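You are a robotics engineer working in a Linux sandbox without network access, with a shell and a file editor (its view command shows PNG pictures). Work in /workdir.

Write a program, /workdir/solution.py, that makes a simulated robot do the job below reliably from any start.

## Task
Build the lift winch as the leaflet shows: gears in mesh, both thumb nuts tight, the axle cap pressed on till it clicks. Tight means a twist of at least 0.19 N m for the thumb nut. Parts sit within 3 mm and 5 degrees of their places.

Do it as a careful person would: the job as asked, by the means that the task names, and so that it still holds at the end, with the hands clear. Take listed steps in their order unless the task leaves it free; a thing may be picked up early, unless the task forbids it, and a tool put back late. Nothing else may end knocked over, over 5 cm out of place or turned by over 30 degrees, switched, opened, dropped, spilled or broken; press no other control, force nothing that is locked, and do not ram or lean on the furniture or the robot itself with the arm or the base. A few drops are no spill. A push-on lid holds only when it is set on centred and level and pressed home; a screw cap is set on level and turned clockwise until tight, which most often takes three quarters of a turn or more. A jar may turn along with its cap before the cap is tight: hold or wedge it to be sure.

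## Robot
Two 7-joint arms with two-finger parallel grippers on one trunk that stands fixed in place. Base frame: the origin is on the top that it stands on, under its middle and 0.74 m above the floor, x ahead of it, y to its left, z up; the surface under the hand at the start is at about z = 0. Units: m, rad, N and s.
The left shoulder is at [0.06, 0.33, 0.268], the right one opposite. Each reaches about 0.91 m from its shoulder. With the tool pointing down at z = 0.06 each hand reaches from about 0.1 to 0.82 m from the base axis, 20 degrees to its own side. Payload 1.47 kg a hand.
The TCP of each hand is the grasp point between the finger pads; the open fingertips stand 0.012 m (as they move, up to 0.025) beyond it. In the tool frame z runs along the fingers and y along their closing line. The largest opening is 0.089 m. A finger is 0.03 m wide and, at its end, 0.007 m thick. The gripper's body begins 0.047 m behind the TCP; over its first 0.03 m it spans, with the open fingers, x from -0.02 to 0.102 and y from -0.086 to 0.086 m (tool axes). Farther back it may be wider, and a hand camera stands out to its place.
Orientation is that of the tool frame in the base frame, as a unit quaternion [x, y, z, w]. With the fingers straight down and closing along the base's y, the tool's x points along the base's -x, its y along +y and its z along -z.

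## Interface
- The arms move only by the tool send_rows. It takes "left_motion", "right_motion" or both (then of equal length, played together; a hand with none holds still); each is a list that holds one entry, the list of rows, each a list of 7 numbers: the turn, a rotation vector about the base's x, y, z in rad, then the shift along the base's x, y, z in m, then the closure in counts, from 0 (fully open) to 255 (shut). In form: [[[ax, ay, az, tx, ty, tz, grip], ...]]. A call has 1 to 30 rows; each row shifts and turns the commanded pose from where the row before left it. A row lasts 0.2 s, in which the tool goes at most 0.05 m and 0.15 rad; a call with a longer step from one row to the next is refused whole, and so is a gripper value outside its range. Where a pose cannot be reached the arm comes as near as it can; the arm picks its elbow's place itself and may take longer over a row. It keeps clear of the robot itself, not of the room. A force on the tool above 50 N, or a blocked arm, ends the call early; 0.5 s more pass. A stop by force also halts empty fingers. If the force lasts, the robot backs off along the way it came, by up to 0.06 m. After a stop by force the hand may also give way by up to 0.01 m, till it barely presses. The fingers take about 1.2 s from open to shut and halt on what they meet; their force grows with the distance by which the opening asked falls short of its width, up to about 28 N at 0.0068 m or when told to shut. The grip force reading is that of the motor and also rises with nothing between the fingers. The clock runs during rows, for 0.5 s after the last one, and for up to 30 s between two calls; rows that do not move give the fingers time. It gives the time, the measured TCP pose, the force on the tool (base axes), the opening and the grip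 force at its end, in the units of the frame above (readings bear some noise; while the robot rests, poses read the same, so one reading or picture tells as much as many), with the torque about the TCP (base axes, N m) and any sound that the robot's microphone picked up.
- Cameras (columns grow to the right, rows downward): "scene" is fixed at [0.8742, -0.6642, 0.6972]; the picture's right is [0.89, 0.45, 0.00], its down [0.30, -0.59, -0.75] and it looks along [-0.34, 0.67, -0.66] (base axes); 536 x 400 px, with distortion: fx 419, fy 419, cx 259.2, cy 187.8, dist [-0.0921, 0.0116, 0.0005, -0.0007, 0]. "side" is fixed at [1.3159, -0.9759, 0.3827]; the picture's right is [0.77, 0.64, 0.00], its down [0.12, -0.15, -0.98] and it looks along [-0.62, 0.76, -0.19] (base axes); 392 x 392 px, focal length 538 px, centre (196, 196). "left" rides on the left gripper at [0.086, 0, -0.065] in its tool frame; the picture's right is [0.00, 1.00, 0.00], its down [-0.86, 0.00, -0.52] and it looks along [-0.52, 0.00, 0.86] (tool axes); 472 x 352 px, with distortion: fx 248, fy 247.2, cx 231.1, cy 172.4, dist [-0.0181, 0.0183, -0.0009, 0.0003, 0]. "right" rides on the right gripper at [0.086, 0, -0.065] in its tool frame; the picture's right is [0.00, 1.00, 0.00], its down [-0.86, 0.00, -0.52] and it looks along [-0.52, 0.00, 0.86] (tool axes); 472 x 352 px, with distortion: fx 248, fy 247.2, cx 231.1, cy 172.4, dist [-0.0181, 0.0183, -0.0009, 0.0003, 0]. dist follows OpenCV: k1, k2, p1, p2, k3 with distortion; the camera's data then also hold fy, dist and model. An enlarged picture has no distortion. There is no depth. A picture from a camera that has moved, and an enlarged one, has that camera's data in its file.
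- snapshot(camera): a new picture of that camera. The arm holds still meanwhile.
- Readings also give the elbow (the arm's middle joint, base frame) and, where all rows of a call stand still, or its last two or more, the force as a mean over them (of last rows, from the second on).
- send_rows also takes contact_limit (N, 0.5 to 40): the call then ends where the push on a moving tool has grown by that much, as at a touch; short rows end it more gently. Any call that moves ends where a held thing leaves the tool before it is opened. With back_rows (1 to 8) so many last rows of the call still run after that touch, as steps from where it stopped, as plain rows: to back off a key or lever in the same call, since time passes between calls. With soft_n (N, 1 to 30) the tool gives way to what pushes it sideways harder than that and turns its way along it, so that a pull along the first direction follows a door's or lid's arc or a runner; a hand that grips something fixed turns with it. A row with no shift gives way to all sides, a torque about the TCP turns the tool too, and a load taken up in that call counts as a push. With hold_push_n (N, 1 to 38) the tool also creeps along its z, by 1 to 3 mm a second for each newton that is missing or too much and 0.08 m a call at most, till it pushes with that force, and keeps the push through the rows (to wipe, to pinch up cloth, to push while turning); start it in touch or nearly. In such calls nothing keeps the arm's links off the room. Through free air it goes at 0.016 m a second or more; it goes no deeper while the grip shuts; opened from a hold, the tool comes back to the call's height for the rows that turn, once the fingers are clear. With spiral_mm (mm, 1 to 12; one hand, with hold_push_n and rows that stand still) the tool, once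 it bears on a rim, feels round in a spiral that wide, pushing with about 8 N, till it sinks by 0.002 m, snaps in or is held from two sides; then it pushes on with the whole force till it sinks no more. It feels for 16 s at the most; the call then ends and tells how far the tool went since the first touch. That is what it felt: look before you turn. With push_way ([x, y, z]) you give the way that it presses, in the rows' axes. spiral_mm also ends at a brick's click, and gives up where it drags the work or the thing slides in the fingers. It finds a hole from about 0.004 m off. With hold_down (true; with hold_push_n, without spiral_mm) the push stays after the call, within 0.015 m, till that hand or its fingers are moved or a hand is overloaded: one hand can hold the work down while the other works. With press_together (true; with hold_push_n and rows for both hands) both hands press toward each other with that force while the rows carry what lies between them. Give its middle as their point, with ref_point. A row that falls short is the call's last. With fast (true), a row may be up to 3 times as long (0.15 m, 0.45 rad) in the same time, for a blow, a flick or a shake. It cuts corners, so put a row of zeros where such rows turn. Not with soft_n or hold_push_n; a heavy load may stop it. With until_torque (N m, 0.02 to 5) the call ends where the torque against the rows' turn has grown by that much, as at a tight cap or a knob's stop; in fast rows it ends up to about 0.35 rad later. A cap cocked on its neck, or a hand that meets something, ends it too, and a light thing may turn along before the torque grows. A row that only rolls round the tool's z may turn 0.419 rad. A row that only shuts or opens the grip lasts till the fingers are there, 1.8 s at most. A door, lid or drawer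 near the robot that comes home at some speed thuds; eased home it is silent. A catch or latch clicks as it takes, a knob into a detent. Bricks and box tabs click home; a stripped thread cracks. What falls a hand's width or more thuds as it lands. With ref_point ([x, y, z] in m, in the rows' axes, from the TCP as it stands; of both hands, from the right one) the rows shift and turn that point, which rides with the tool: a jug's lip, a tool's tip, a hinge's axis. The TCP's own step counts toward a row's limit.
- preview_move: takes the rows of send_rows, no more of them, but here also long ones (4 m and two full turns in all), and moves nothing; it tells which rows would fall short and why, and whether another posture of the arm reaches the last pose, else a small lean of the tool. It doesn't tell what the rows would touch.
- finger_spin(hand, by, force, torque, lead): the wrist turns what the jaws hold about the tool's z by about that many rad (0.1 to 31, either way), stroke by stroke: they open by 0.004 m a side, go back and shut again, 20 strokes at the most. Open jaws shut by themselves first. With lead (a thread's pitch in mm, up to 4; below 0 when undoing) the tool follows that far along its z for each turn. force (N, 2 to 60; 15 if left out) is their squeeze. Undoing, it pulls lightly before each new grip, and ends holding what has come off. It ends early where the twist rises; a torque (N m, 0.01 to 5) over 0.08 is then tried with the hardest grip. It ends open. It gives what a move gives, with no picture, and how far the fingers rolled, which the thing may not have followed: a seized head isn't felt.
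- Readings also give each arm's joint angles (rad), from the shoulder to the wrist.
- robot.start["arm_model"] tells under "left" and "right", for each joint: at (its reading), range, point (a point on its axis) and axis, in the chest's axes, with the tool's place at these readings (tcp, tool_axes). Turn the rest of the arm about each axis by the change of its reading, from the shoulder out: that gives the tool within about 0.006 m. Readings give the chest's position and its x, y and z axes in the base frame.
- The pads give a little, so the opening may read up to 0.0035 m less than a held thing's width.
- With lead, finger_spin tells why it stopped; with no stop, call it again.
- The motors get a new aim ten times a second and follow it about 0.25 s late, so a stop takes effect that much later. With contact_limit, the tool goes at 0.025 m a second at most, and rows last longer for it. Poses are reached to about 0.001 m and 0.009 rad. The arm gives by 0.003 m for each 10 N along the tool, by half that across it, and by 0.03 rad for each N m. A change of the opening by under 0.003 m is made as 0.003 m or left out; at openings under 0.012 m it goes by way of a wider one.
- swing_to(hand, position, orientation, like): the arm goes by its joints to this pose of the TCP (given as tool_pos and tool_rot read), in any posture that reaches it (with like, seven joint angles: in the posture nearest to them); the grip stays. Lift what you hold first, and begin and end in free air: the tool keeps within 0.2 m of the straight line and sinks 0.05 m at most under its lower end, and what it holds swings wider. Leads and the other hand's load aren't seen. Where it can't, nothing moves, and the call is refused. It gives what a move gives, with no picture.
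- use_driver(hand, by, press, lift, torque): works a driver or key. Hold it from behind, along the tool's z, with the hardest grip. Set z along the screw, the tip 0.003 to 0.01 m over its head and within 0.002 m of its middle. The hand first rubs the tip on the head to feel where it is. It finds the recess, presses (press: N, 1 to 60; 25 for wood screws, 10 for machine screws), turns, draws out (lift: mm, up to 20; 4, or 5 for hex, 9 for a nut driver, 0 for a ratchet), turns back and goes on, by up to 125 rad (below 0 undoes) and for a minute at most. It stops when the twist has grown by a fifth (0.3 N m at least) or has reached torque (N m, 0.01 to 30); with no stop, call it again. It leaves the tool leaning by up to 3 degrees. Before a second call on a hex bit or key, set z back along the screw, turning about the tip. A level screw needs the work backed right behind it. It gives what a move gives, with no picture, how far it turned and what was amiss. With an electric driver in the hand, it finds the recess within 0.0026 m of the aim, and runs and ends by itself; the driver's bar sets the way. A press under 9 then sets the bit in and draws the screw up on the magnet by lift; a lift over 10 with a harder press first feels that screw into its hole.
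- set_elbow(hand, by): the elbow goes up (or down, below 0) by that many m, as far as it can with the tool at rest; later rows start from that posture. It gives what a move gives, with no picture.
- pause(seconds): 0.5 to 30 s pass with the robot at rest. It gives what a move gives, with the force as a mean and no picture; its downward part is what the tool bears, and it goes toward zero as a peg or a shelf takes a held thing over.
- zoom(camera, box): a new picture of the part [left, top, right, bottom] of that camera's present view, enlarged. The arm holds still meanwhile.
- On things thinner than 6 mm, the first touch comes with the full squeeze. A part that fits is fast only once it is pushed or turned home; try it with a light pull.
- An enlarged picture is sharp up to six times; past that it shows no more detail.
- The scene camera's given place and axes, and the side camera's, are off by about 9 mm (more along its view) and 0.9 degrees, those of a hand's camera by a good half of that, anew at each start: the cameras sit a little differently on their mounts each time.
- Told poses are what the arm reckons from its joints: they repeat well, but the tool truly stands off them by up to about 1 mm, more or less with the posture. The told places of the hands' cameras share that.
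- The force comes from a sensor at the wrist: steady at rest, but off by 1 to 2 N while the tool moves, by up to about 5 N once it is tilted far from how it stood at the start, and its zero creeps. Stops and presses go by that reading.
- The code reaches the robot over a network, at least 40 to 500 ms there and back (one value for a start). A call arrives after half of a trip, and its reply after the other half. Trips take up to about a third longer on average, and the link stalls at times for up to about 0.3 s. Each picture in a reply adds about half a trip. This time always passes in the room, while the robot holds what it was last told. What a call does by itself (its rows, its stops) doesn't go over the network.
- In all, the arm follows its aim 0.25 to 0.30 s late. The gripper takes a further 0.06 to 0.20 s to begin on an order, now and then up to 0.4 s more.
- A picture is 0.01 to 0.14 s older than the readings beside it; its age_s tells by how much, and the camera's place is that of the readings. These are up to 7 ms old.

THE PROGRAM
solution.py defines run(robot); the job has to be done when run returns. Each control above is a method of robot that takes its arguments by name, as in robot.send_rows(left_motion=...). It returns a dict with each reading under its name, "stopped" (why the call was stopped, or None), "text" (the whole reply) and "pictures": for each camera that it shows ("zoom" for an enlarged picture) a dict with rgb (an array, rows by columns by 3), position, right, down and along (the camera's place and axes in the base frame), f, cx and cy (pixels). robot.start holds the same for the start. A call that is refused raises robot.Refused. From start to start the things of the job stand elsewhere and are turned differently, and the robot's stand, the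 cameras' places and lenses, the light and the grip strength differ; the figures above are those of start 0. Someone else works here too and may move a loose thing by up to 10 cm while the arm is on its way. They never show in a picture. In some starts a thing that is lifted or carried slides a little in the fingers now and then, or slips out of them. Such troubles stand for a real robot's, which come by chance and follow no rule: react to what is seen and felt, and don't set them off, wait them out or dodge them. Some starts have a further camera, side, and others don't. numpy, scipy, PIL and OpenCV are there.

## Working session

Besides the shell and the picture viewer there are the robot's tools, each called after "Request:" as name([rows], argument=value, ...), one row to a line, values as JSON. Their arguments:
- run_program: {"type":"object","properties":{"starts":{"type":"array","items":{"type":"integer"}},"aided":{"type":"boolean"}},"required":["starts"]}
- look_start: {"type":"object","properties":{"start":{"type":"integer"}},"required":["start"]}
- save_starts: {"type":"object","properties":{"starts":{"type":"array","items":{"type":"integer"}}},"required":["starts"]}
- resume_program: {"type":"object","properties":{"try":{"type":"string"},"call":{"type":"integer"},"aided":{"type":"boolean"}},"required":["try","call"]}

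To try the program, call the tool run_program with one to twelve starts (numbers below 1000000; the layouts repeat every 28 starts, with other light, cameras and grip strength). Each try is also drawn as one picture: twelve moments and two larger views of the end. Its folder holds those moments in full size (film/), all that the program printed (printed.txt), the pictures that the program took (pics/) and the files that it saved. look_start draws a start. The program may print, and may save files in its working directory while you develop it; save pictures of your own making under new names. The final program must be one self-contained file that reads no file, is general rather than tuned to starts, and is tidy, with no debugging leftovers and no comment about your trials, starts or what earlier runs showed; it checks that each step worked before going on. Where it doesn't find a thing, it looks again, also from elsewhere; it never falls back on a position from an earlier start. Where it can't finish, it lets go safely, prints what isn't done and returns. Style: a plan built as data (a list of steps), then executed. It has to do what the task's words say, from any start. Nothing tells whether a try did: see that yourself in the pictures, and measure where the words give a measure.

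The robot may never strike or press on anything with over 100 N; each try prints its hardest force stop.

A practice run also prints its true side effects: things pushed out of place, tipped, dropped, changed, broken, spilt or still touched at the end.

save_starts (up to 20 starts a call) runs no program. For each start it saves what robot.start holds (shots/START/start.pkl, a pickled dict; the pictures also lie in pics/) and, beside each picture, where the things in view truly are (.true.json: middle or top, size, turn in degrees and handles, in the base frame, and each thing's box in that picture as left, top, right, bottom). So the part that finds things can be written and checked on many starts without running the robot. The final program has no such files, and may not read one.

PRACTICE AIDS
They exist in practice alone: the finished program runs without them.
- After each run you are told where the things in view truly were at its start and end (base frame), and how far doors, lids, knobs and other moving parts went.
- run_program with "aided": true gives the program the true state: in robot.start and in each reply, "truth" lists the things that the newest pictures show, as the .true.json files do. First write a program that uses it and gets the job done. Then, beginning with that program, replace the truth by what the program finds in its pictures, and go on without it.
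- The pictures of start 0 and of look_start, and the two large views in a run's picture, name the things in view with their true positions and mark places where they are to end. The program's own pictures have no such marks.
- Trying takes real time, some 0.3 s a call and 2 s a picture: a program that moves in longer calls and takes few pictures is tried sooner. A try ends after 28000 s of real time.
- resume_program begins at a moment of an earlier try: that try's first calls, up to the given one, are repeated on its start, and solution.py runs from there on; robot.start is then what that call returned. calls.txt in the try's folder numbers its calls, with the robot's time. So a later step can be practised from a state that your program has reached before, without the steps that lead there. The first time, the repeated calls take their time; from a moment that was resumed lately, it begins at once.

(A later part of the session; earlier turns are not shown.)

```bash
cd /workdir; ls -la . src dev runs shots | head -150; wc -l src/*.py dev/*.py
```

```text
.:
total 76
drwxr-xr-x  8 agent agent  4096 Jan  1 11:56 .
drwxr-xr-x 22 root  root   4096 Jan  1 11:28 ..
drwxr-xr-x  3 agent agent  4096 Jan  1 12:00 dev
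drwxr-xr-x  2 agent agent  4096 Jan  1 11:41 pics
drwxr-xr-x 20 agent agent  4096 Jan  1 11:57 runs
drwxr-xr-x 16 agent agent  4096 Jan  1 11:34 shots
-rw-r--r--  1 agent agent  1748 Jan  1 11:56 solution.py
drwxr-xr-x  2 agent agent  4096 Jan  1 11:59 src
drwxr-xr-x  3 agent agent  4096 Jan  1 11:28 start0
-rw-r--r--  1 agent agent 35203 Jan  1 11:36 truth.pkl

dev:
total 104
drwxr-xr-x 3 agent agent 4096 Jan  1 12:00 .
drwxr-xr-x 8 agent agent 4096 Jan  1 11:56 ..
drwxr-xr-x 2 agent agent 4096 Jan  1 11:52 __pycache__
-rw-r--r-- 1 agent agent  457 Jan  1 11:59 cal0.pkl
-rw-r--r-- 1 agent agent  457 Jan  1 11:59 cal10.pkl
-rw-r--r-- 1 agent agent  457 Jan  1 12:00 cal11.pkl
-rw-r--r-- 1 agent agent  457 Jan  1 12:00 cal12.pkl
-rw-r--r-- 1 agent agent  457 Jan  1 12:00 cal13.pkl
-rw-r--r-- 1 agent agent  457 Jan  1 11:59 cal2.pkl
-rw-r--r-- 1 agent agent  457 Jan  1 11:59 cal3.pkl
-rw-r--r-- 1 agent agent  457 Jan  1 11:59 cal4.pkl
-rw-r--r-- 1 agent agent  457 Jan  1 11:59 cal5.pkl
-rw-r--r-- 1 agent agent  457 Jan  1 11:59 cal6.pkl
-rw-r--r-- 1 agent agent  457 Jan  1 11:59 cal8.pkl
-rw-r--r-- 1 agent agent  457 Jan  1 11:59 cal9.pkl
-rw-r--r-- 1 agent agent 1748 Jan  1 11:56 collect.py
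-rw-r--r-- 1 agent agent  278 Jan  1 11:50 corr1.pkl
-rw-r--r-- 1 agent agent 2479 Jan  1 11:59 lib.py
-rw-r--r-- 1 agent agent  841 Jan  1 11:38 mont.py
-rw-r--r-- 1 agent agent 1191 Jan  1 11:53 t_arm.py
-rw-r--r-- 1 agent agent 1550 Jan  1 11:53 t_arm2.py
-rw-r--r-- 1 agent agent 1227 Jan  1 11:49 t_cal.py
-rw-r--r-- 1 agent agent  571 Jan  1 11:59 t_cal2.py
-rw-r--r-- 1 agent agent 1265 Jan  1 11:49 t_dim.py
-rw-r--r-- 1 agent agent 2681 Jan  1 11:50 t_dim2.py
-rw-r--r-- 1 agent agent 2153 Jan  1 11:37 xl.py

runs:
total 80
drwxr-xr-x 20 agent agent 4096 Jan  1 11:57 .
drwxr-xr-x  8 agent agent 4096 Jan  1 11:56 ..
drwxr-xr-x  4 agent agent 4096 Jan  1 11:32 001_start0
drwxr-xr-x  4 agent agent 4096 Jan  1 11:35 003_start0
drwxr-xr-x  4 agent agent 4096 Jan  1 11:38 004_start1
drwxr-xr-x  4 agent agent 4096 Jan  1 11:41 005_start1
drwxr-xr-x  4 agent agent 4096 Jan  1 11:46 006_start1
drwxr-xr-x  4 agent agent 4096 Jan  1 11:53 007_start2
drwxr-xr-x  4 agent agent 4096 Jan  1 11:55 008_start6
drwxr-xr-x  4 agent agent 4096 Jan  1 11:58 009_start0
drwxr-xr-x  4 agent agent 4096 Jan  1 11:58 009_start10
drwxr-xr-x  4 agent agent 4096 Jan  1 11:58 009_start11
drwxr-xr-x  4 agent agent 4096 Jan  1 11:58 009_start12
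drwxr-xr-x  4 agent agent 4096 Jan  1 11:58 009_start13
drwxr-xr-x  4 agent agent 4096 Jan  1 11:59 009_start2
drwxr-xr-x  4 agent agent 4096 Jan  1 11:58 009_start3
drwxr-xr-x  4 agent agent 4096 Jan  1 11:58 009_start4
drwxr-xr-x  4 agent agent 4096 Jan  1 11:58 009_start5
drwxr-xr-x  4 agent agent 4096 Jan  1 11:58 009_start8
drwxr-xr-x  4 agent agent 4096 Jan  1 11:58 009_start9

shots:
total 64
drwxr-xr-x 16 agent agent 4096 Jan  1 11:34 .
drwxr-xr-x  8 agent agent 4096 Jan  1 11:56 ..
drwxr-xr-x  3 agent agent 4096 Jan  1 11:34 0
drwxr-xr-x  3 agent agent 4096 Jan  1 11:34 1
drwxr-xr-x  3 agent agent 4096 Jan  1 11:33 10
drwxr-xr-x  3 agent agent 4096 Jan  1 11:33 11
drwxr-xr-x  3 agent agent 4096 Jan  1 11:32 12
drwxr-xr-x  3 agent agent 4096 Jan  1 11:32 13
drwxr-xr-x  3 agent agent 4096 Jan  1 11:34 2
drwxr-xr-x  3 agent agent 4096 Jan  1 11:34 3
drwxr-xr-x  3 agent agent 4096 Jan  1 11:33 4
drwxr-xr-x  3 agent agent 4096 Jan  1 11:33 5
drwxr-xr-x  3 agent agent 4096 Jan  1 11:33 6
drwxr-xr-x  3 agent agent 4096 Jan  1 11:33 7
drwxr-xr-x  3 agent agent 4096 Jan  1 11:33 8
drwxr-xr-x  3 agent agent 4096 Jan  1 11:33 9

src:
total 36
drwxr-xr-x 2 agent agent 4096 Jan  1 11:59 .
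drwxr-xr-x 8 agent agent 4096 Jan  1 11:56 ..
-rw-r--r-- 1 agent agent 7122 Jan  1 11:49 a_geometry.py
-rw-r--r-- 1 agent agent 3780 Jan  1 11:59 b_parts.py
-rw-r--r-- 1 agent agent 9324 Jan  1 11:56 c_fitting.py
-rw-r--r-- 1 agent agent 2446 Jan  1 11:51 e_chain.py
  185 src/a_geometry.py
   72 src/b_parts.py
  190 src/c_fitting.py
   54 src/e_chain.py
   32 dev/collect.py
   48 dev/lib.py
   15 dev/mont.py
   23 dev/t_arm.py
   25 dev/t_arm2.py
   18 dev/t_cal.py
   11 dev/t_cal2.py
   16 dev/t_dim.py
   38 dev/t_dim2.py
   40 dev/xl.py
  767 total
```

```bash
cd /workdir; cat src/a_geometry.py src/b_parts.py
```

```text
import itertools
from dataclasses import dataclass, field

import cv2
import numpy as np
from scipy.spatial.transform import Rotation

MM = 0.001
UP = np.array([0.0, 0.0, 1.0])


# --------------------------------------------------------------------------------------
# Poses (4 x 4 matrices)
# --------------------------------------------------------------------------------------

def pose(position=(0, 0, 0), rotation=None):
    result = np.eye(4)
    result[:3, 3] = position
    if rotation is not None:
        result[:3, :3] = rotation
    return result


def shift(x=0.0, y=0.0, z=0.0):
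    return pose((x, y, z))


def turn(axis, degrees):
    """A turn about the origin; axis is 'x', 'y', 'z' or a unit vector."""
    vector = np.eye(3)["xyz".index(axis)] if isinstance(axis, str) else np.asarray(axis)
    return pose(rotation=cv2.Rodrigues(vector * np.radians(degrees))[0])


def nudge(step):
    """The pose for three shifts followed by a rotation vector."""
    return pose(step[:3], cv2.Rodrigues(np.array(step[3:6], float))[0])


def inverse(frame):
    return pose(-frame[:3, :3].T @ frame[:3, 3], frame[:3, :3].T)


def apply(frame, points):
    return np.asarray(points) @ frame[:3, :3].T + frame[:3, 3]


def unit(vectors):
    return vectors / np.maximum(np.linalg.norm(vectors, axis=-1, keepdims=True), 1e-12)


def rotation_between(start, end):
    return Rotation.from_matrix(end[:3, :3] @ start[:3, :3].T).as_rotvec()


def angle_between(first, second):
    return np.degrees(np.arccos(np.clip(np.dot(unit(first), unit(second)), -1, 1)))


def tip_over(start, end):
    """The shortest turn that takes the direction start to the direction end."""
    axis = np.cross(start, end)
    if np.linalg.norm(axis) < 1e-9:
        axis = np.cross(start, np.eye(3)[np.argmin(np.abs(start))])
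    return turn(unit(axis), angle_between(start, end))


def heading(vector):
    return np.degrees(np.arctan2(vector[1], vector[0]))


def wrap(degrees, period=360.0):
    return (degrees + period / 2) % period - period / 2


# --------------------------------------------------------------------------------------
# Shapes: convex pieces that give edges to look for and volumes to keep clear of
# --------------------------------------------------------------------------------------

def circle(radius, at=(0, 0), sides=24):
    angles = np.arange(sides) * 2 * np.pi / sides
    return np.c_[np.cos(angles), np.sin(angles)] * radius + at


def oblong(x0, x1, y0, y1):
    return np.array([(x0, y0), (x1, y0), (x1, y1), (x0, y1)], float)


def square(side):
    return oblong(-side / 2, side / 2, -side / 2, side / 2)


def ring(outline, z):
    return np.c_[outline, np.full(len(outline), float(z))] * MM


def prism(outline, z0, z1):
    return np.array([ring(outline, z0), ring(outline, z1)])


def lathe(*profile, at=(0, 0), sides=24):
    """A round convex piece through the (radius, height) pairs, from the bottom up."""
    return np.array([ring(circle(radius, at, sides), z) for radius, z in profile])


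def face_normals(rings):
    """Outward normals of a piece's bands of faces, its two ends included."""
    sides = unit(np.cross(np.roll(rings, -1, 1)[:-1] - rings[:-1], rings[1:] - rings[:-1]))
    end = unit(np.cross(rings[0, 1] - rings[0, 0], rings[0, 2] - rings[0, 1]))
    ends = np.tile(end, (1, rings.shape[1], 1))
    return np.concatenate([-ends, sides, ends])


class Volume:
    """A union of convex pieces, each given as a stack of rings."""

    def __init__(self, pieces):
        self.pieces = pieces
        planes = []
        for rings in pieces:
            normals = face_normals(rings)
            corners = np.concatenate([rings[:1], rings])
            found = np.concatenate([normals, (normals * corners).sum(2, keepdims=True)], 2)
            planes.append(np.vstack([found[0, :1], found[1:-1].reshape(-1, 4), found[-1, :1]]))
        self.first = np.cumsum([0] + [len(group) for group in planes[:-1]])
        self.planes = np.vstack(planes)
        self.corners = np.vstack([rings.reshape(-1, 3) for rings in pieces])
        self.middle = (self.corners.min(0) + self.corners.max(0)) / 2
        self.radius = np.linalg.norm(self.corners - self.middle, axis=1).max()

    def distance(self, points):
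        """How far each point lies outside (below zero: inside); too little near edges."""
        heights = points @ self.planes[:, :3].T - self.planes[:, 3]
        return np.maximum.reduceat(heights, self.first, 1).min(1)

    def hides(self, points, eye, skin=0.15 * MM):
        """Whether the line of sight from the eye to each point passes through a piece."""
        if not len(points):
            return np.zeros(0, bool)
        start = (self.planes[:, :3] @ eye - self.planes[:, 3] + skin).astype(np.float32)
        slope = ((points - eye) @ self.planes[:, :3].T).astype(np.float32)
        slope[slope == 0] = 1e-12
        crossing = -start / slope
        enter = np.maximum.reduceat(np.where(slope < 0, crossing, 0), self.first, 1)
        leave = np.minimum.reduceat(np.where(slope > 0, crossing, 1), self.first, 1)
        return (np.maximum(enter, 0) < np.minimum(leave, 1)).any(1)


class Shape(Volume):
    """A volume with the edges that a camera sees on it.

    marks are (ring, facing) pairs: bores and dots on faces that look up (1) or down (-1).
    hulls are further pieces that take up room, but whose own edges are not looked for.
    """

    def __init__(self, pieces, marks=(), hulls=(), spacing=2.0):
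        super().__init__(list(pieces))
        self.bulk = Volume(list(pieces) + list(hulls))
        edges = []
        for rings in pieces:
            normals = face_normals(rings)
            for level, corners in enumerate(rings):
                edges += zip(corners, np.roll(corners, -1, 0), normals[level], normals[level + 1])
            for low, high, band in zip(rings, rings[1:], normals[1:]):
                edges += zip(low, high, band, np.roll(band, 1, 0))
        for corners, facing in marks:
            edges += [(start, end, UP * facing, UP * facing)
                      for start, end in zip(corners, np.roll(corners, -1, 0))]
        samples = []
        for start, end, one, other in edges:
            count = max(1, round(np.linalg.norm(end - start) / (spacing * MM)))
            samples += [np.r_[start + (end - start) * (k + 0.5) / count, end - start, one, other]
                        for k in range(count)]
        samples = np.array(samples)
        self.points, self.tangents = samples[:, :3], unit(samples[:, 3:6])
        self.normals = samples[:, 6:9], samples[:, 9:]
        bend = (self.normals[0] * self.normals[1]).sum(1)
        self.sharp = (bend < 0.8) | (bend > 0.9999)

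    def edges(self, eye):
        """The edge samples that face the eye (given in the shape's own frame)."""
        sight = unit(eye - self.points)
        one, other = ((normals * sight).sum(1) for normals in self.normals)
        outline = (one > 0) != (other > 0)
        chosen = np.flatnonzero(outline | (self.sharp & (np.minimum(one, other) > 0.1)))
        return chosen[~self.hides(self.points[chosen], eye)]


# --------------------------------------------------------------------------------------
# The kit, in mm. Each part's frame has z along its bore and its origin under that bore.
# --------------------------------------------------------------------------------------

PINS = {"front stud": (-85, 86.4), "yellow": (-36.5, 98), "blue": (0, 72.4),
        "red": (36.5, 72.4), "back stud": (85, 86.4)}  # place along the base, height of the tip
BOARD_TOP = 12 * MM


def bores(radius, low, high, x=0):
    return [(ring(circle(radius, (x, 0)), low), -1), (ring(circle(radius, (x, 0)), high), 1)]


def cylinder(radius, low, high, sides=24):
    return lathe((radius, low), (radius, high), sides=sides)


def tube(radius, height):
    return Shape([cylinder(radius, 0, height)], bores(3.4, 0, height))


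def rising_face(half_width, depth):
    """The leaflet's sheet, which leans back from its foot at x = 0."""
    slab = prism(oblong(-4, 0, -half_width, half_width), 0, depth)
    return apply(shift(z=4 * MM) @ turn("y", -35), slab)


BASE = Shape([prism(oblong(-104.2, 104.2, -44.5, 44.5), 0.8, 14)]
             + [lathe((3, 14), (3, top - 1.6), (2, top), at=(x, 0), sides=16) for x, top in PINS.values()],
             [(ring(circle(5.1, (x, -36), 16), 14.2), 1) for x in (-36.5, 0, 36.5)], spacing=4)
BOARD = Shape([prism(oblong(-150, 150, -330, 330), 0, 12)], spacing=10)
LEAFLET = Shape([rising_face(210, 310)], spacing=10, hulls=[prism(oblong(-195, 0, -210, 210), 0, 4)])
PEG = Shape([lathe((2.5, 0), (2.5, 7), (1.5, 8), sides=12)])


@dataclass(eq=False)
class Kind:
    shape: Shape
    colour: str
    count: int = 1
    height: float = 0
    reversible: bool = False  # fits either way up
    period: float = 0  # the turn about its bore after which it looks the same; 0 if round


KIT = {
    "double gear": Kind(Shape([cylinder(21.5, 0, 10, 48), cylinder(9.5, 10, 22)], bores(3.25, 0, 22),
                              [cylinder(25.8, 0.5, 9), cylinder(13.8, 10, 21)]), "blue", height=22),
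    "drum gear": Kind(Shape([cylinder(21.5, 0, 10, 48), prism(square(11.8), 10, 18)], bores(3.3, 0, 18),
                            [cylinder(25.8, 0.5, 9)]), "red", height=18, period=90),
    "drive pinion": Kind(Shape([cylinder(9.5, 0, 10), cylinder(7, 10, 61), prism(square(9.6), 61, 73)],
                               bores(3.3, 0, 73), [cylinder(13.8, 0.5, 9)]), "gold", height=73, period=90),
    "string drum": Kind(Shape([cylinder(20, 0, 9, 32), cylinder(16.3, 9, 24), cylinder(20, 24, 28, 32)],
                              [bores(3.5, 0, 28)[1], (ring(square(12.8), 0), -1)]), "brown", height=28),
    "winch crank": Kind(Shape([prism(oblong(-10, 32.8, -9.8, 9.8), 0, 12),
                               lathe((5.4, 12), (5.4, 32.5), (4, 34), at=(27, 0), sides=16)],
                              [(ring(square(10.5), 0), -1), (ring(square(10.5), 12), 1)]),
                        "black", height=12, period=360),
    "top plate": Kind(Shape([prism(oblong(-100, 100, -15, 15), 0, 8)],
                            [mark for name, (x, _) in PINS.items()
                             for mark in bores(7.6 if name == "yellow" else 3.55, 0, 8, x)], spacing=4),
                      "white", height=8, period=360),
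    "black pillar": Kind(tube(9, 51), "black", count=2, height=51, reversible=True),
    "thumb nut": Kind(Shape([cylinder(12.3, 1.7, 11)], bores(3.3, 1.7, 11), [cylinder(6, 0, 1.7)]),
                      "gold", count=2, height=11),
    "white spacer": Kind(tube(7, 28), "white", height=28, reversible=True),
    "brass collar": Kind(tube(8, 12), "gold", height=12, reversible=True),
    "axle cap": Kind(Shape([lathe((8, 0), (8, 12), (4.8, 14.5))], [bores(3, 0, 0)[0], (ring(circle(4.8), 14.5), 1)]),
                     "red", height=14.5),
}
```

```bash
cd /workdir; cat src/c_fitting.py src/e_chain.py dev/lib.py dev/t_arm2.py dev/collect.py dev/xl.py
```

```text
# --------------------------------------------------------------------------------------
# Pictures, and fitting shapes to them
# --------------------------------------------------------------------------------------

class Camera:
    """How a camera truly sits, as a correction to its told pose."""

    def __init__(self):
        self.correction = np.eye(4)


class View:
    """One picture, freed of distortion. blinds are (volume, pose) pairs that hide things."""

    def __init__(self, picture, camera, blinds=()):
        self.camera, self.blinds = camera, list(blinds)
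        self.f = float(picture["f"])
        self.centre = np.array([picture["cx"], picture["cy"]], float) - 0.5
        self.rgb = np.ascontiguousarray(picture["rgb"])
        if picture.get("dist") is not None:
            lens = np.array([[self.f, 0, self.centre[0]], [0, self.f, self.centre[1]], [0, 0, 1]])
            true_lens = lens.copy()
            true_lens[1, 1] = picture.get("fy", self.f)
            self.rgb = cv2.undistort(self.rgb, true_lens, np.array(picture["dist"], float), None, lens)
        axes = np.array([picture["right"], picture["down"], picture["along"]]).T
        self.told = pose(picture["position"], Rotation.from_matrix(axes).as_matrix())
        self.size = np.array(self.rgb.shape[1::-1])
        self.cache = {}

    @property
    def pose(self):
        return self.told @ self.camera.correction

    @property
    def eye(self):
        return self.pose[:3, 3]

    def project(self, points):
        local = apply(inverse(self.pose), points)
        return local[..., :2] / np.maximum(local[..., 2:], 1e-3) * self.f + self.centre

    def scale(self, point):
        """Pixels per metre at the point."""
        return self.f / max(apply(inverse(self.pose), point)[2], 0.02)

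    def rays(self, pixels):
        flat = (np.asarray(pixels, float) - self.centre) / self.f
        return unit(np.concatenate([flat, np.ones_like(flat[..., :1])], -1) @ self.pose[:3, :3].T)

    def on_level(self, pixels, z):
        rays = self.rays(pixels)
        return self.eye + rays * (z - self.eye[2]) / np.minimum(rays[..., 2:], -1e-3)

    def shows(self, points, blinds=(), border=3):
        pixels = self.project(points)
        shown = ((pixels > border) & (pixels < self.size - 1 - border)).all(1)
        for volume, frame in [*self.blinds, *blinds]:
            back = inverse(frame)
            local, eye = apply(back, points), apply(back, self.eye)
            off_line = np.linalg.norm(np.cross(unit(local - eye), volume.middle - eye), axis=1)
            near = shown & (off_line < volume.radius)
            shown[near] = ~volume.hides(local[near], eye)
        return shown

    def smooth(self, sigma):
        """The picture blurred, on a scale that gives dark and bright edges a like weight."""
        sigma = 0.7 * 2.0 ** max(0, round(np.log2(sigma / 0.7)))
        if sigma not in self.cache:
            blurred = cv2.GaussianBlur(self.rgb.astype(np.float32), (0, 0), sigma)
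            self.cache[sigma] = np.log(blurred + 60)
        return self.cache[sigma]


def stitch(tiles):
    """Join enlarged pictures that were taken from one place into a single picture."""
    f = tiles[0]["f"]
    spans = np.array([[-tile["cx"], -tile["cy"], tile["rgb"].shape[1] - tile["cx"],
                       tile["rgb"].shape[0] - tile["cy"]] for tile in tiles])
    spans *= f / np.array([[tile["f"]] for tile in tiles])
    centre = -spans[:, :2].min(0)
    width, height = (spans[:, 2:].max(0) + centre).astype(int)
    rgb = np.zeros((height, width, 3), np.uint8)
    for border in (cv2.BORDER_REPLICATE, cv2.BORDER_TRANSPARENT):
        for tile, span in zip(tiles, spans):
            scale = f / tile["f"]
            x, y = span[:2] + centre + (scale - 1) / 2
            cv2.warpAffine(tile["rgb"], np.array([[scale, 0, x], [0, scale, y]]), (width, height), rgb,
                           cv2.INTER_LINEAR, border)
    return dict(tiles[0], rgb=rgb, cx=centre[0], cy=centre[1])


def sample(image, pixels):
    grid = pixels.astype(np.float32)
    return cv2.remap(image, grid[..., 0], grid[..., 1], cv2.INTER_LINEAR, None, cv2.BORDER_REPLICATE)


def seen_edges(shape, frame, view, blinds=()):
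    """The shape's edge samples in the view: points in its own frame, pixels and edge normals."""
    chosen = shape.edges(apply(inverse(frame), view.eye))
    chosen = chosen[view.shows(apply(frame, shape.points[chosen]), blinds)]
    points = shape.points[chosen]
    pixels = view.project(apply(frame, points))
    along = unit(view.project(apply(frame, points + shape.tangents[chosen] * 0.1 * MM)) - pixels)
    return points, pixels, along[:, ::-1] * (1, -1)


def edges_across(view, pixels, normals, reach):
    """The three best edges within reach of each pixel along its normal: offsets and weights."""
    step = max(0.6, reach / 10)
    count = int(np.ceil(reach / step)) + 2
    image = view.smooth(step)
    offsets = np.arange(-count, count + 1) * step
    line = pixels[:, None] + offsets[:, None] * normals[:, None]
    aside = normals[:, None, ::-1] * (1, -1) * step
    left, middle, right = (sample(image, line + aside * k) for k in (-1, 0, 1))
    profile = (left + middle + right) / 3
    across = np.linalg.norm(profile[:, 2:] - profile[:, :-2], axis=2)
    along = np.linalg.norm(right - left, axis=2)[:, 1:-1]
    before, here, after = across[:, :-2], across[:, 1:-1], across[:, 2:]
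    straight = np.clip(1.25 - 1.6 * along[:, 1:-1] / (here + 1e-6), 0, 1)
    strength = here ** 2 / (here ** 2 + 0.05 ** 2) * straight
    strength *= (here > before) & (here >= after) & (here > 0.25 * across.max(1, keepdims=True))
    places = offsets[2:-2] + step * 0.5 * (before - after) / np.minimum(before - 2 * here + after, -1e-6)
    best = np.argsort(-strength * np.exp(-0.5 * (offsets[2:-2] / reach) ** 2), 1)[:, :3]
    return np.take_along_axis(places, best, 1), np.take_along_axis(strength, best, 1)


class Matches:
    """A shape's edge samples in one view, each with the picture's edges near it."""

    def __init__(self, shape, frame, view, reach, blinds):
        self.view = view
        self.points, self.pixels, self.normals = seen_edges(shape, frame, view, blinds)
        self.scale = view.scale(apply(frame, shape.middle))
        self.reach = max(reach * self.scale, 1.8)
        if len(self.points):
            self.offsets, self.weights = edges_across(view, self.pixels, self.normals, self.reach)

    def errors(self, frame, tolerance):
        """Each sample's distance to its likeliest edge in pixels, and the trust in it."""
        moved = ((self.view.project(apply(frame, self.points)) - self.pixels) * self.normals).sum(1)
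        errors = self.offsets - moved[:, None]
        trust = self.weights / (1 + (errors / tolerance) ** 2) ** 2
        best = trust.argmax(1)[:, None]
        return np.take_along_axis(errors, best, 1)[:, 0], np.take_along_axis(trust, best, 1)[:, 0]

    def slopes(self, frame, middle):
        """How the samples move with the shape (about its middle) and with the camera."""
        camera = self.view.pose
        world = apply(frame, self.points)
        local = apply(inverse(camera), world)
        depth = local[:, 2:]
        inward = -(self.normals * local[:, :2]).sum(1, keepdims=True) / depth
        pull = np.hstack([self.normals, inward]) * self.view.f / depth
        push = pull @ camera[:3, :3].T
        return np.hstack([push, np.cross(world - middle, push), -pull, -np.cross(local, pull)])


def fit(shape, frame, views, reaches=(3, 1.5, 0.7), blinds=(), leeway=(20, 30), camera=None):
    """Move the shape till its edges lie on the pictures' edges, searched within reaches (mm).

    leeway is how far the first pose may be off (mm, degrees). Given a camera, its correction
    is fitted too. Returns the pose and the share of the edges that the pictures bear out.
    """
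    first = frame
    stiffness = np.repeat([leeway[0] * MM, np.radians(leeway[1]), 20 * MM, 0.05], 3) ** -2.0
    free = 12 if camera else 6
    for reach in reaches:
        matches = [Matches(shape, frame, view, reach * MM, blinds) for view in views]
        matches = [match for match in matches if len(match.points)]
        for narrowing in (0.8, 0.5, 0.35, 0.35):
            middle = apply(frame, shape.middle)
            drift = np.r_[middle - apply(first, shape.middle), rotation_between(first, frame), np.zeros(6)]
            curvature, gradient = np.diag(stiffness), -stiffness * drift
            for match in matches:
                tolerance = match.reach * narrowing
                errors, trust = match.errors(frame, tolerance)
                slopes = match.slopes(frame, middle)
                slopes[:, 6:] *= match.view.camera is camera
                weighted = slopes.T * trust / (2 * tolerance) ** 2
                curvature += weighted @ slopes
                gradient += weighted @ errors
            step = np.linalg.solve(curvature[:free, :free], gradient[:free])
            frame = pose(middle) @ nudge(step) @ pose(-middle) @ frame
            if camera:
                camera.correction = camera.correction @ nudge(step[6:])
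    trust = [match.errors(frame, max(1.2, 0.6 * MM * match.scale))[1] for match in matches]
    return frame, float(np.concatenate(trust).mean()) if trust else 0.0


# --------------------------------------------------------------------------------------
# An arm's joints
# --------------------------------------------------------------------------------------

DOWN = turn("y", 180)
CAMERA_MOUNT = pose((0.086, 0, -0.064), np.array([(0, 1, 0), (-0.8563, 0, -0.5165), (-0.5165, 0, 0.8563)]).T)


def skew(vector):
    return np.cross(np.eye(3), vector)


class Chain:
    """Forward and inverse kinematics, from the arm model that the robot tells."""

    def __init__(self, model, chest):
        self.at = np.array(model["at"])
        self.limits = np.array(model["range"])
        self.points = apply(chest, model["point"])
        self.axes = unit(np.array(model["axis"]) @ chest[:3, :3].T)
        self.tool = chest @ pose(model["tcp"], Rotation.from_matrix(np.array(model["tool_axes"]).T).as_matrix())
        self.skews = np.array([skew(axis) for axis in self.axes])
        self.squares = self.skews @ self.skews

    def links(self, joints):
        """How far each link has moved from where the model has it."""
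        angles = (joints - self.at)[:, None, None]
        links = np.tile(np.eye(4), (7, 1, 1))
        links[:, :3, :3] += np.sin(angles) * self.skews + (1 - np.cos(angles)) * self.squares
        links[:, :3, 3] = self.points - np.einsum("kij,kj->ki", links[:, :3, :3], self.points)
        for k in range(1, 7):
            links[k] = links[k - 1] @ links[k]
        return links

    def tool_at(self, joints):
        return self.links(joints)[-1] @ self.tool

    def solve(self, goal, joints, free=range(7)):
        """Joint angles near the given ones that reach the goal, or None."""
        joints, free = np.array(joints, float), list(free)
        for _ in range(30):
            links = self.links(joints)
            tool = links[-1] @ self.tool
            error = np.r_[goal[:3, 3] - tool[:3, 3], 0.3 * cv2.Rodrigues(goal[:3, :3] @ tool[:3, :3].T)[0].ravel()]
            if np.abs(error).max() < 0.2 * MM:
                return joints
            axes = np.einsum("kij,kj->ki", links[:, :3, :3], self.axes)
            points = np.einsum("kij,kj->ki", links[:, :3, :3], self.points) + links[:, :3, 3]
            slopes = np.hstack([np.cross(axes, tool[:3, 3] - points), 0.3 * axes])[free]
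            step = slopes @ np.linalg.solve(slopes.T @ slopes + 1e-4 * np.eye(6), error)
            joints[free] += step * min(1, 0.6 / np.abs(step).max())
        return None
import glob as _g
for _f in sorted(_g.glob('/workdir/src/*.py')):
    exec(compile(open(_f).read(),_f,'exec'))
import pickle
np.set_printoptions(precision=4,suppress=True,linewidth=160)
from mont import mont
def overlay(view,items,up=2,crop=None):
    im=cv2.resize(view.rgb,None,fx=up,fy=up,interpolation=cv2.INTER_CUBIC)
    for k,it in enumerate(items):
        shape,frame=it[:2]
        _,px,_=seen_edges(shape,frame,view,it[2] if len(it)>2 else ())
        for p in (px+0.5)*up-0.5: cv2.circle(im,(int(p[0]*16),int(p[1]*16)),16,[(0,255,0),(255,0,255),(0,255,255)][k%3],-1,cv2.LINE_AA,4)
    return im
def vec6(T): return np.r_[T[:3,3]*1000,np.degrees(Rotation.from_matrix(T[:3,:3]).as_rotvec())]
def tune(build,params,groups,names=None,rounds=3,span=(2.0,0.8,0.3),reach=(1.5,.7,.5),camera=None,leeway=(20,30)):
    """groups: list of [frame, views]; scans each parameter for the best edge support"""
    def score(sh,tol):
        t=[]
        for g in groups:
            for v in g[1]:
                m=Matches(sh,g[0],v,tol*2.5*MM,())
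                if len(m.points): t.append(m.errors(g[0],max(tol*MM*m.scale,.8))[1])
        return np.concatenate(t).mean()
    for r in range(rounds):
        for g in groups: g[0],s=fit(build(**params),g[0],g[1],reach,camera=camera,leeway=leeway)
        for k in names or params:
            xs=params[k]+np.linspace(-1,1,9)*span[r]
            ss=np.array([score(build(**{**params,k:x}),max(span[r]/3,.2)) for x in xs])
            i=ss.argmax(); w=np.maximum(ss-(ss.max()-0.3*(ss.max()-ss.min())),0)+1e-12*(np.arange(9)==4)
            params[k]=float((xs*w).sum()/w.sum())
        print({k:round(v,2) for k,v in params.items()},round(s,3),flush=True)
    return params
TT=pickle.load(open('/workdir/truth.pkl','rb'))
def truth(n,name): return [t for t in TT[n] if t['name']==name]
def logdir(n): return f'/workdir/runs/{"008" if n==6 else "009"}_start{n}'
SETS=[0,2,3,4,5,6,8,9,10,11,12,13]
def load(n,calibrated=True):
    import os
    L=pickle.load(open(logdir(n)+'/log.pkl','rb'))
    cams={h:Camera() for h in('left','right')}
    P=[l for l in L if l['tag']=='pano']
    pan=[View(stitch([l['pic'] for l in P[i:i+6]]),cams[P[i]['cam']]) for i in range(0,len(P),6)]
    cal={h:[View(l['pic'],cams[h]) for l in L if l['tag']=='cal' and l['cam']==h] for h in cams}
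    f=f'/workdir/dev/cal{n}.pkl'
    if calibrated:
        c=pickle.load(open(f,'rb'))
        for h in cams: cams[h].correction=c[h]
    return cams,pan,cal
from lib import *
TT=pickle.load(open('/workdir/truth.pkl','rb'))
def spheres(c,sg):
    P,A=c.points,c.axes
    u=unit(P[2]-P[1]); side=A[1]*sg; e=A[3]*sg; w=A[5]*sg
    a5=A[4]*np.sign(A[4]@(P[4]-P[3]))
    return [(1,P[1]+side*0.085,.05),(1,P[1]+side*.085+u*.06,.05),(1,P[1]+side*.075+u*.12,.05),(1,P[1]+side*.02+u*.15,.05),(1,P[1]+u*.21,.045),(0,P[1],.055),(2,P[3],.045),(2,P[3]-e*.05,.045),(3,P[3]+e*.05,.045),
         (3,P[4]-a5*.25,.045),(4,P[4]-a5*.12,.045),(4,P[4],.045),(4,P[4]+w*.04,.04),(5,P[6]+A[6]*np.sign(A[6]@(P[5]-P[6]))*.097,.045)]
ims=[]
for n,camn in ((2,'scene'),(4,'scene'),(9,'side'),(0,'side'),(5,'side'),(12,'side')):
    s=pickle.load(open(f'/workdir/shots/{n}/start.pkl','rb'))
    chest=pose(s['chest position'],np.array(s['chest axes']).T)
    C={h:Chain(s['arm_model'][h],chest) for h in('left','right')}
    v=View(s['pictures'][camn],Camera()); k=1.3; im=cv2.resize(v.rgb,None,fx=k,fy=k)
    for h in C:
        lk=C[h].links(np.array(s[h+'_joint angles']))
        for j,p,r in spheres(C[h],1 if h=='right' else -1):
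            w=apply(lk[j],p); q=v.project(w)*k
            cv2.circle(im,(int(q[0]),int(q[1])),int(r*v.scale(w)*k),(255,0,0) if h=='right' else (0,0,255),1)
    t=[t for t in TT[n] if t['name']=='winch leaflet'][0]
    F=pose((*t['centre'][:2],0))@turn('z',t['yaw']-90)
    pts=apply(F,np.array([(.0965,-.21,0),(.0965,.21,0),(-.0965,.21,.265),(-.0965,-.21,.265)]))
    cv2.polylines(im,[(v.project(pts)*k).astype(np.int32)],True,(0,255,0),1)
    ims.append(im)
mont(ims,'/workdir/pics/m.png',3,.85)
import sys; sys.path.insert(0,'/workdir/dev')
from xl import *
from lib import *
def run(robot):
    x=X(robot); s=robot.start
    chest=pose(s['chest position'],np.array(s['chest axes']).T)
    C={h:Chain(s['arm_model'][h],chest) for h in('left','right')}
    def go(h,T,j3=0.0):
        q=np.array(x.last[h+'_joint angles']); q[2]=j3
        q=C[h].solve(T,q,[0,1,3,4,5,6])
        if q is None: print('no ik',h,T[:3,3]); return
        q[6]=(q[6]+np.pi)%(2*np.pi)-np.pi
        try: r=x.upd(robot.swing_to(hand=h,position=list(T[:3,3]),orientation=list(Rotation.from_matrix(T[:3,:3]).as_quat()),like=list(q)))
        except robot.Refused as e: print('refused',e); return
        if r["stopped"]: print(r["stopped"])
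    def facing(target,yaw,lean,dist):
        return pose(target)@turn('z',yaw)@DOWN@turn('y',31.1-lean)@pose(rotation=CAMERA_MOUNT[:3,:3])@shift(z=-dist)@inverse(CAMERA_MOUNT)
    def pano(h):
        for j in range(2):
            for i in range(3): x.shot(h,'pano',[157*i,117*j,157*i+158,117*j+118])
    B=np.array([t for t in s['truth'] if t['name']=='winch base'][0]['centre'])
    park=lambda h,sg: go(h,pose((0.36,sg*0.52,0.32))@turn('z',sg*90)@DOWN)
    park('left',1)
    for h,sg in (('right',-1),('left',1)):
        for eye,yaw,pitch in (((0.27,-0.06+sg*0.19,0.45),sg*5,0),((0.48,-0.06+sg*0.39,0.42),-sg*90,0),((0.68,-0.06+sg*0.17,0.44),180,2)):
            R=turn('z',yaw)@DOWN@turn('y',pitch)
            T=R.copy(); T[:3,3]=np.array(eye)-R[:3,:3]@CAMERA_MOUNT[:3,3]
            go(h,T); pano(h)
        for yaw,lean,d in ((sg*250,31,.27),(sg*180,20,.27),(sg*90,31,.27),(sg*20,45,.29),(sg*20,12,.27)):
            go(h,facing(B,yaw,lean,d)); x.zoom_at(h,'cal',B,0.2)
        if h=='right': park(h,sg)
    x.save()
import numpy as np, pickle, time
from scipy.spatial.transform import Rotation as Rot
DOWN = Rot.from_quat([0,1,0,0])
def down(yaw=0.0, pitch=0.0):
    return Rot.from_euler('z',yaw,degrees=True)*DOWN*Rot.from_euler('y',pitch,degrees=True)
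class X:
    def __init__(s, robot):
        s.r=robot; s.last=robot.start; s.grip={'left':0,'right':0}; s.log=[]
    def pose(s,h):
        return np.array(s.last[h+'_tool_pos']), Rot.from_quat(s.last[h+'_tool_rot'])
    def upd(s,r):
        s.last={**s.last, **r}; return r
    def move(s,h,pos=None,rot=None,grip=None,step=0.04,ang=0.14,tail=0,**kw):
        p,R=s.pose(h)
        pos=p if pos is None else np.array(pos,float); rot=R if rot is None else rot
        if grip is not None: s.grip[h]=grip
        rv=(rot*R.inv()).as_rotvec(); d=pos-p
        n=max(1,int(np.ceil(max(np.linalg.norm(d)/step,np.linalg.norm(rv)/ang))))
        rows=[[*map(float,rv/n),*map(float,d/n),s.grip[h]]]*n+[[0,0,0,0,0,0,s.grip[h]]]*tail
        while rows:
            r=s.upd(s.r.send_rows(**{h+'_motion':[rows[:30]]},**kw)); rows=rows[30:]
            if r['stopped']: print('stopped',r['stopped']); break
        return r
    def shot(s,h,tag,box=None):
        r=s.r.snapshot(camera=h) if box is None else s.r.zoom(camera=h,box=box)
        pic=r['pictures'][h if box is None else 'zoom']
        s.log.append(dict(tag=tag,pic=pic,cam=h,box=box,state={k:v for k,v in s.last.items() if k not in('pictures','text','arm_model')}))
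        return pic
    def zoom_at(s,h,tag,P,size):
        if h in('left','right'):
            p,R=s.pose(h); c=p+R.apply([0.086,0,-0.065]); ax=R.apply([[0,1,0],[-.856,0,-.517],[-.517,0,.856]])
            k=s.r.start['pictures'][h]
        else:
            k=s.r.start['pictures'][h]; c=k['position']; ax=np.array([k['right'],k['down'],k['along']])
        q=ax@(np.array(P)-c); u=k['cx']+k['f']*q[0]/q[2]; v=k['cy']+k['f']*q[1]/q[2]
        hh=max(size*k['f']/q[2]/2,20); H,W=k['rgb'].shape[:2]
        b=[max(0,u-hh*W/H),max(0,v-hh),min(W,u+hh*W/H),min(H,v+hh)]
        return s.shot(h,tag,[int(x) for x in b])
    def save(s,name='log.pkl'):
        pickle.dump(s.log,open(name,'wb'))
```

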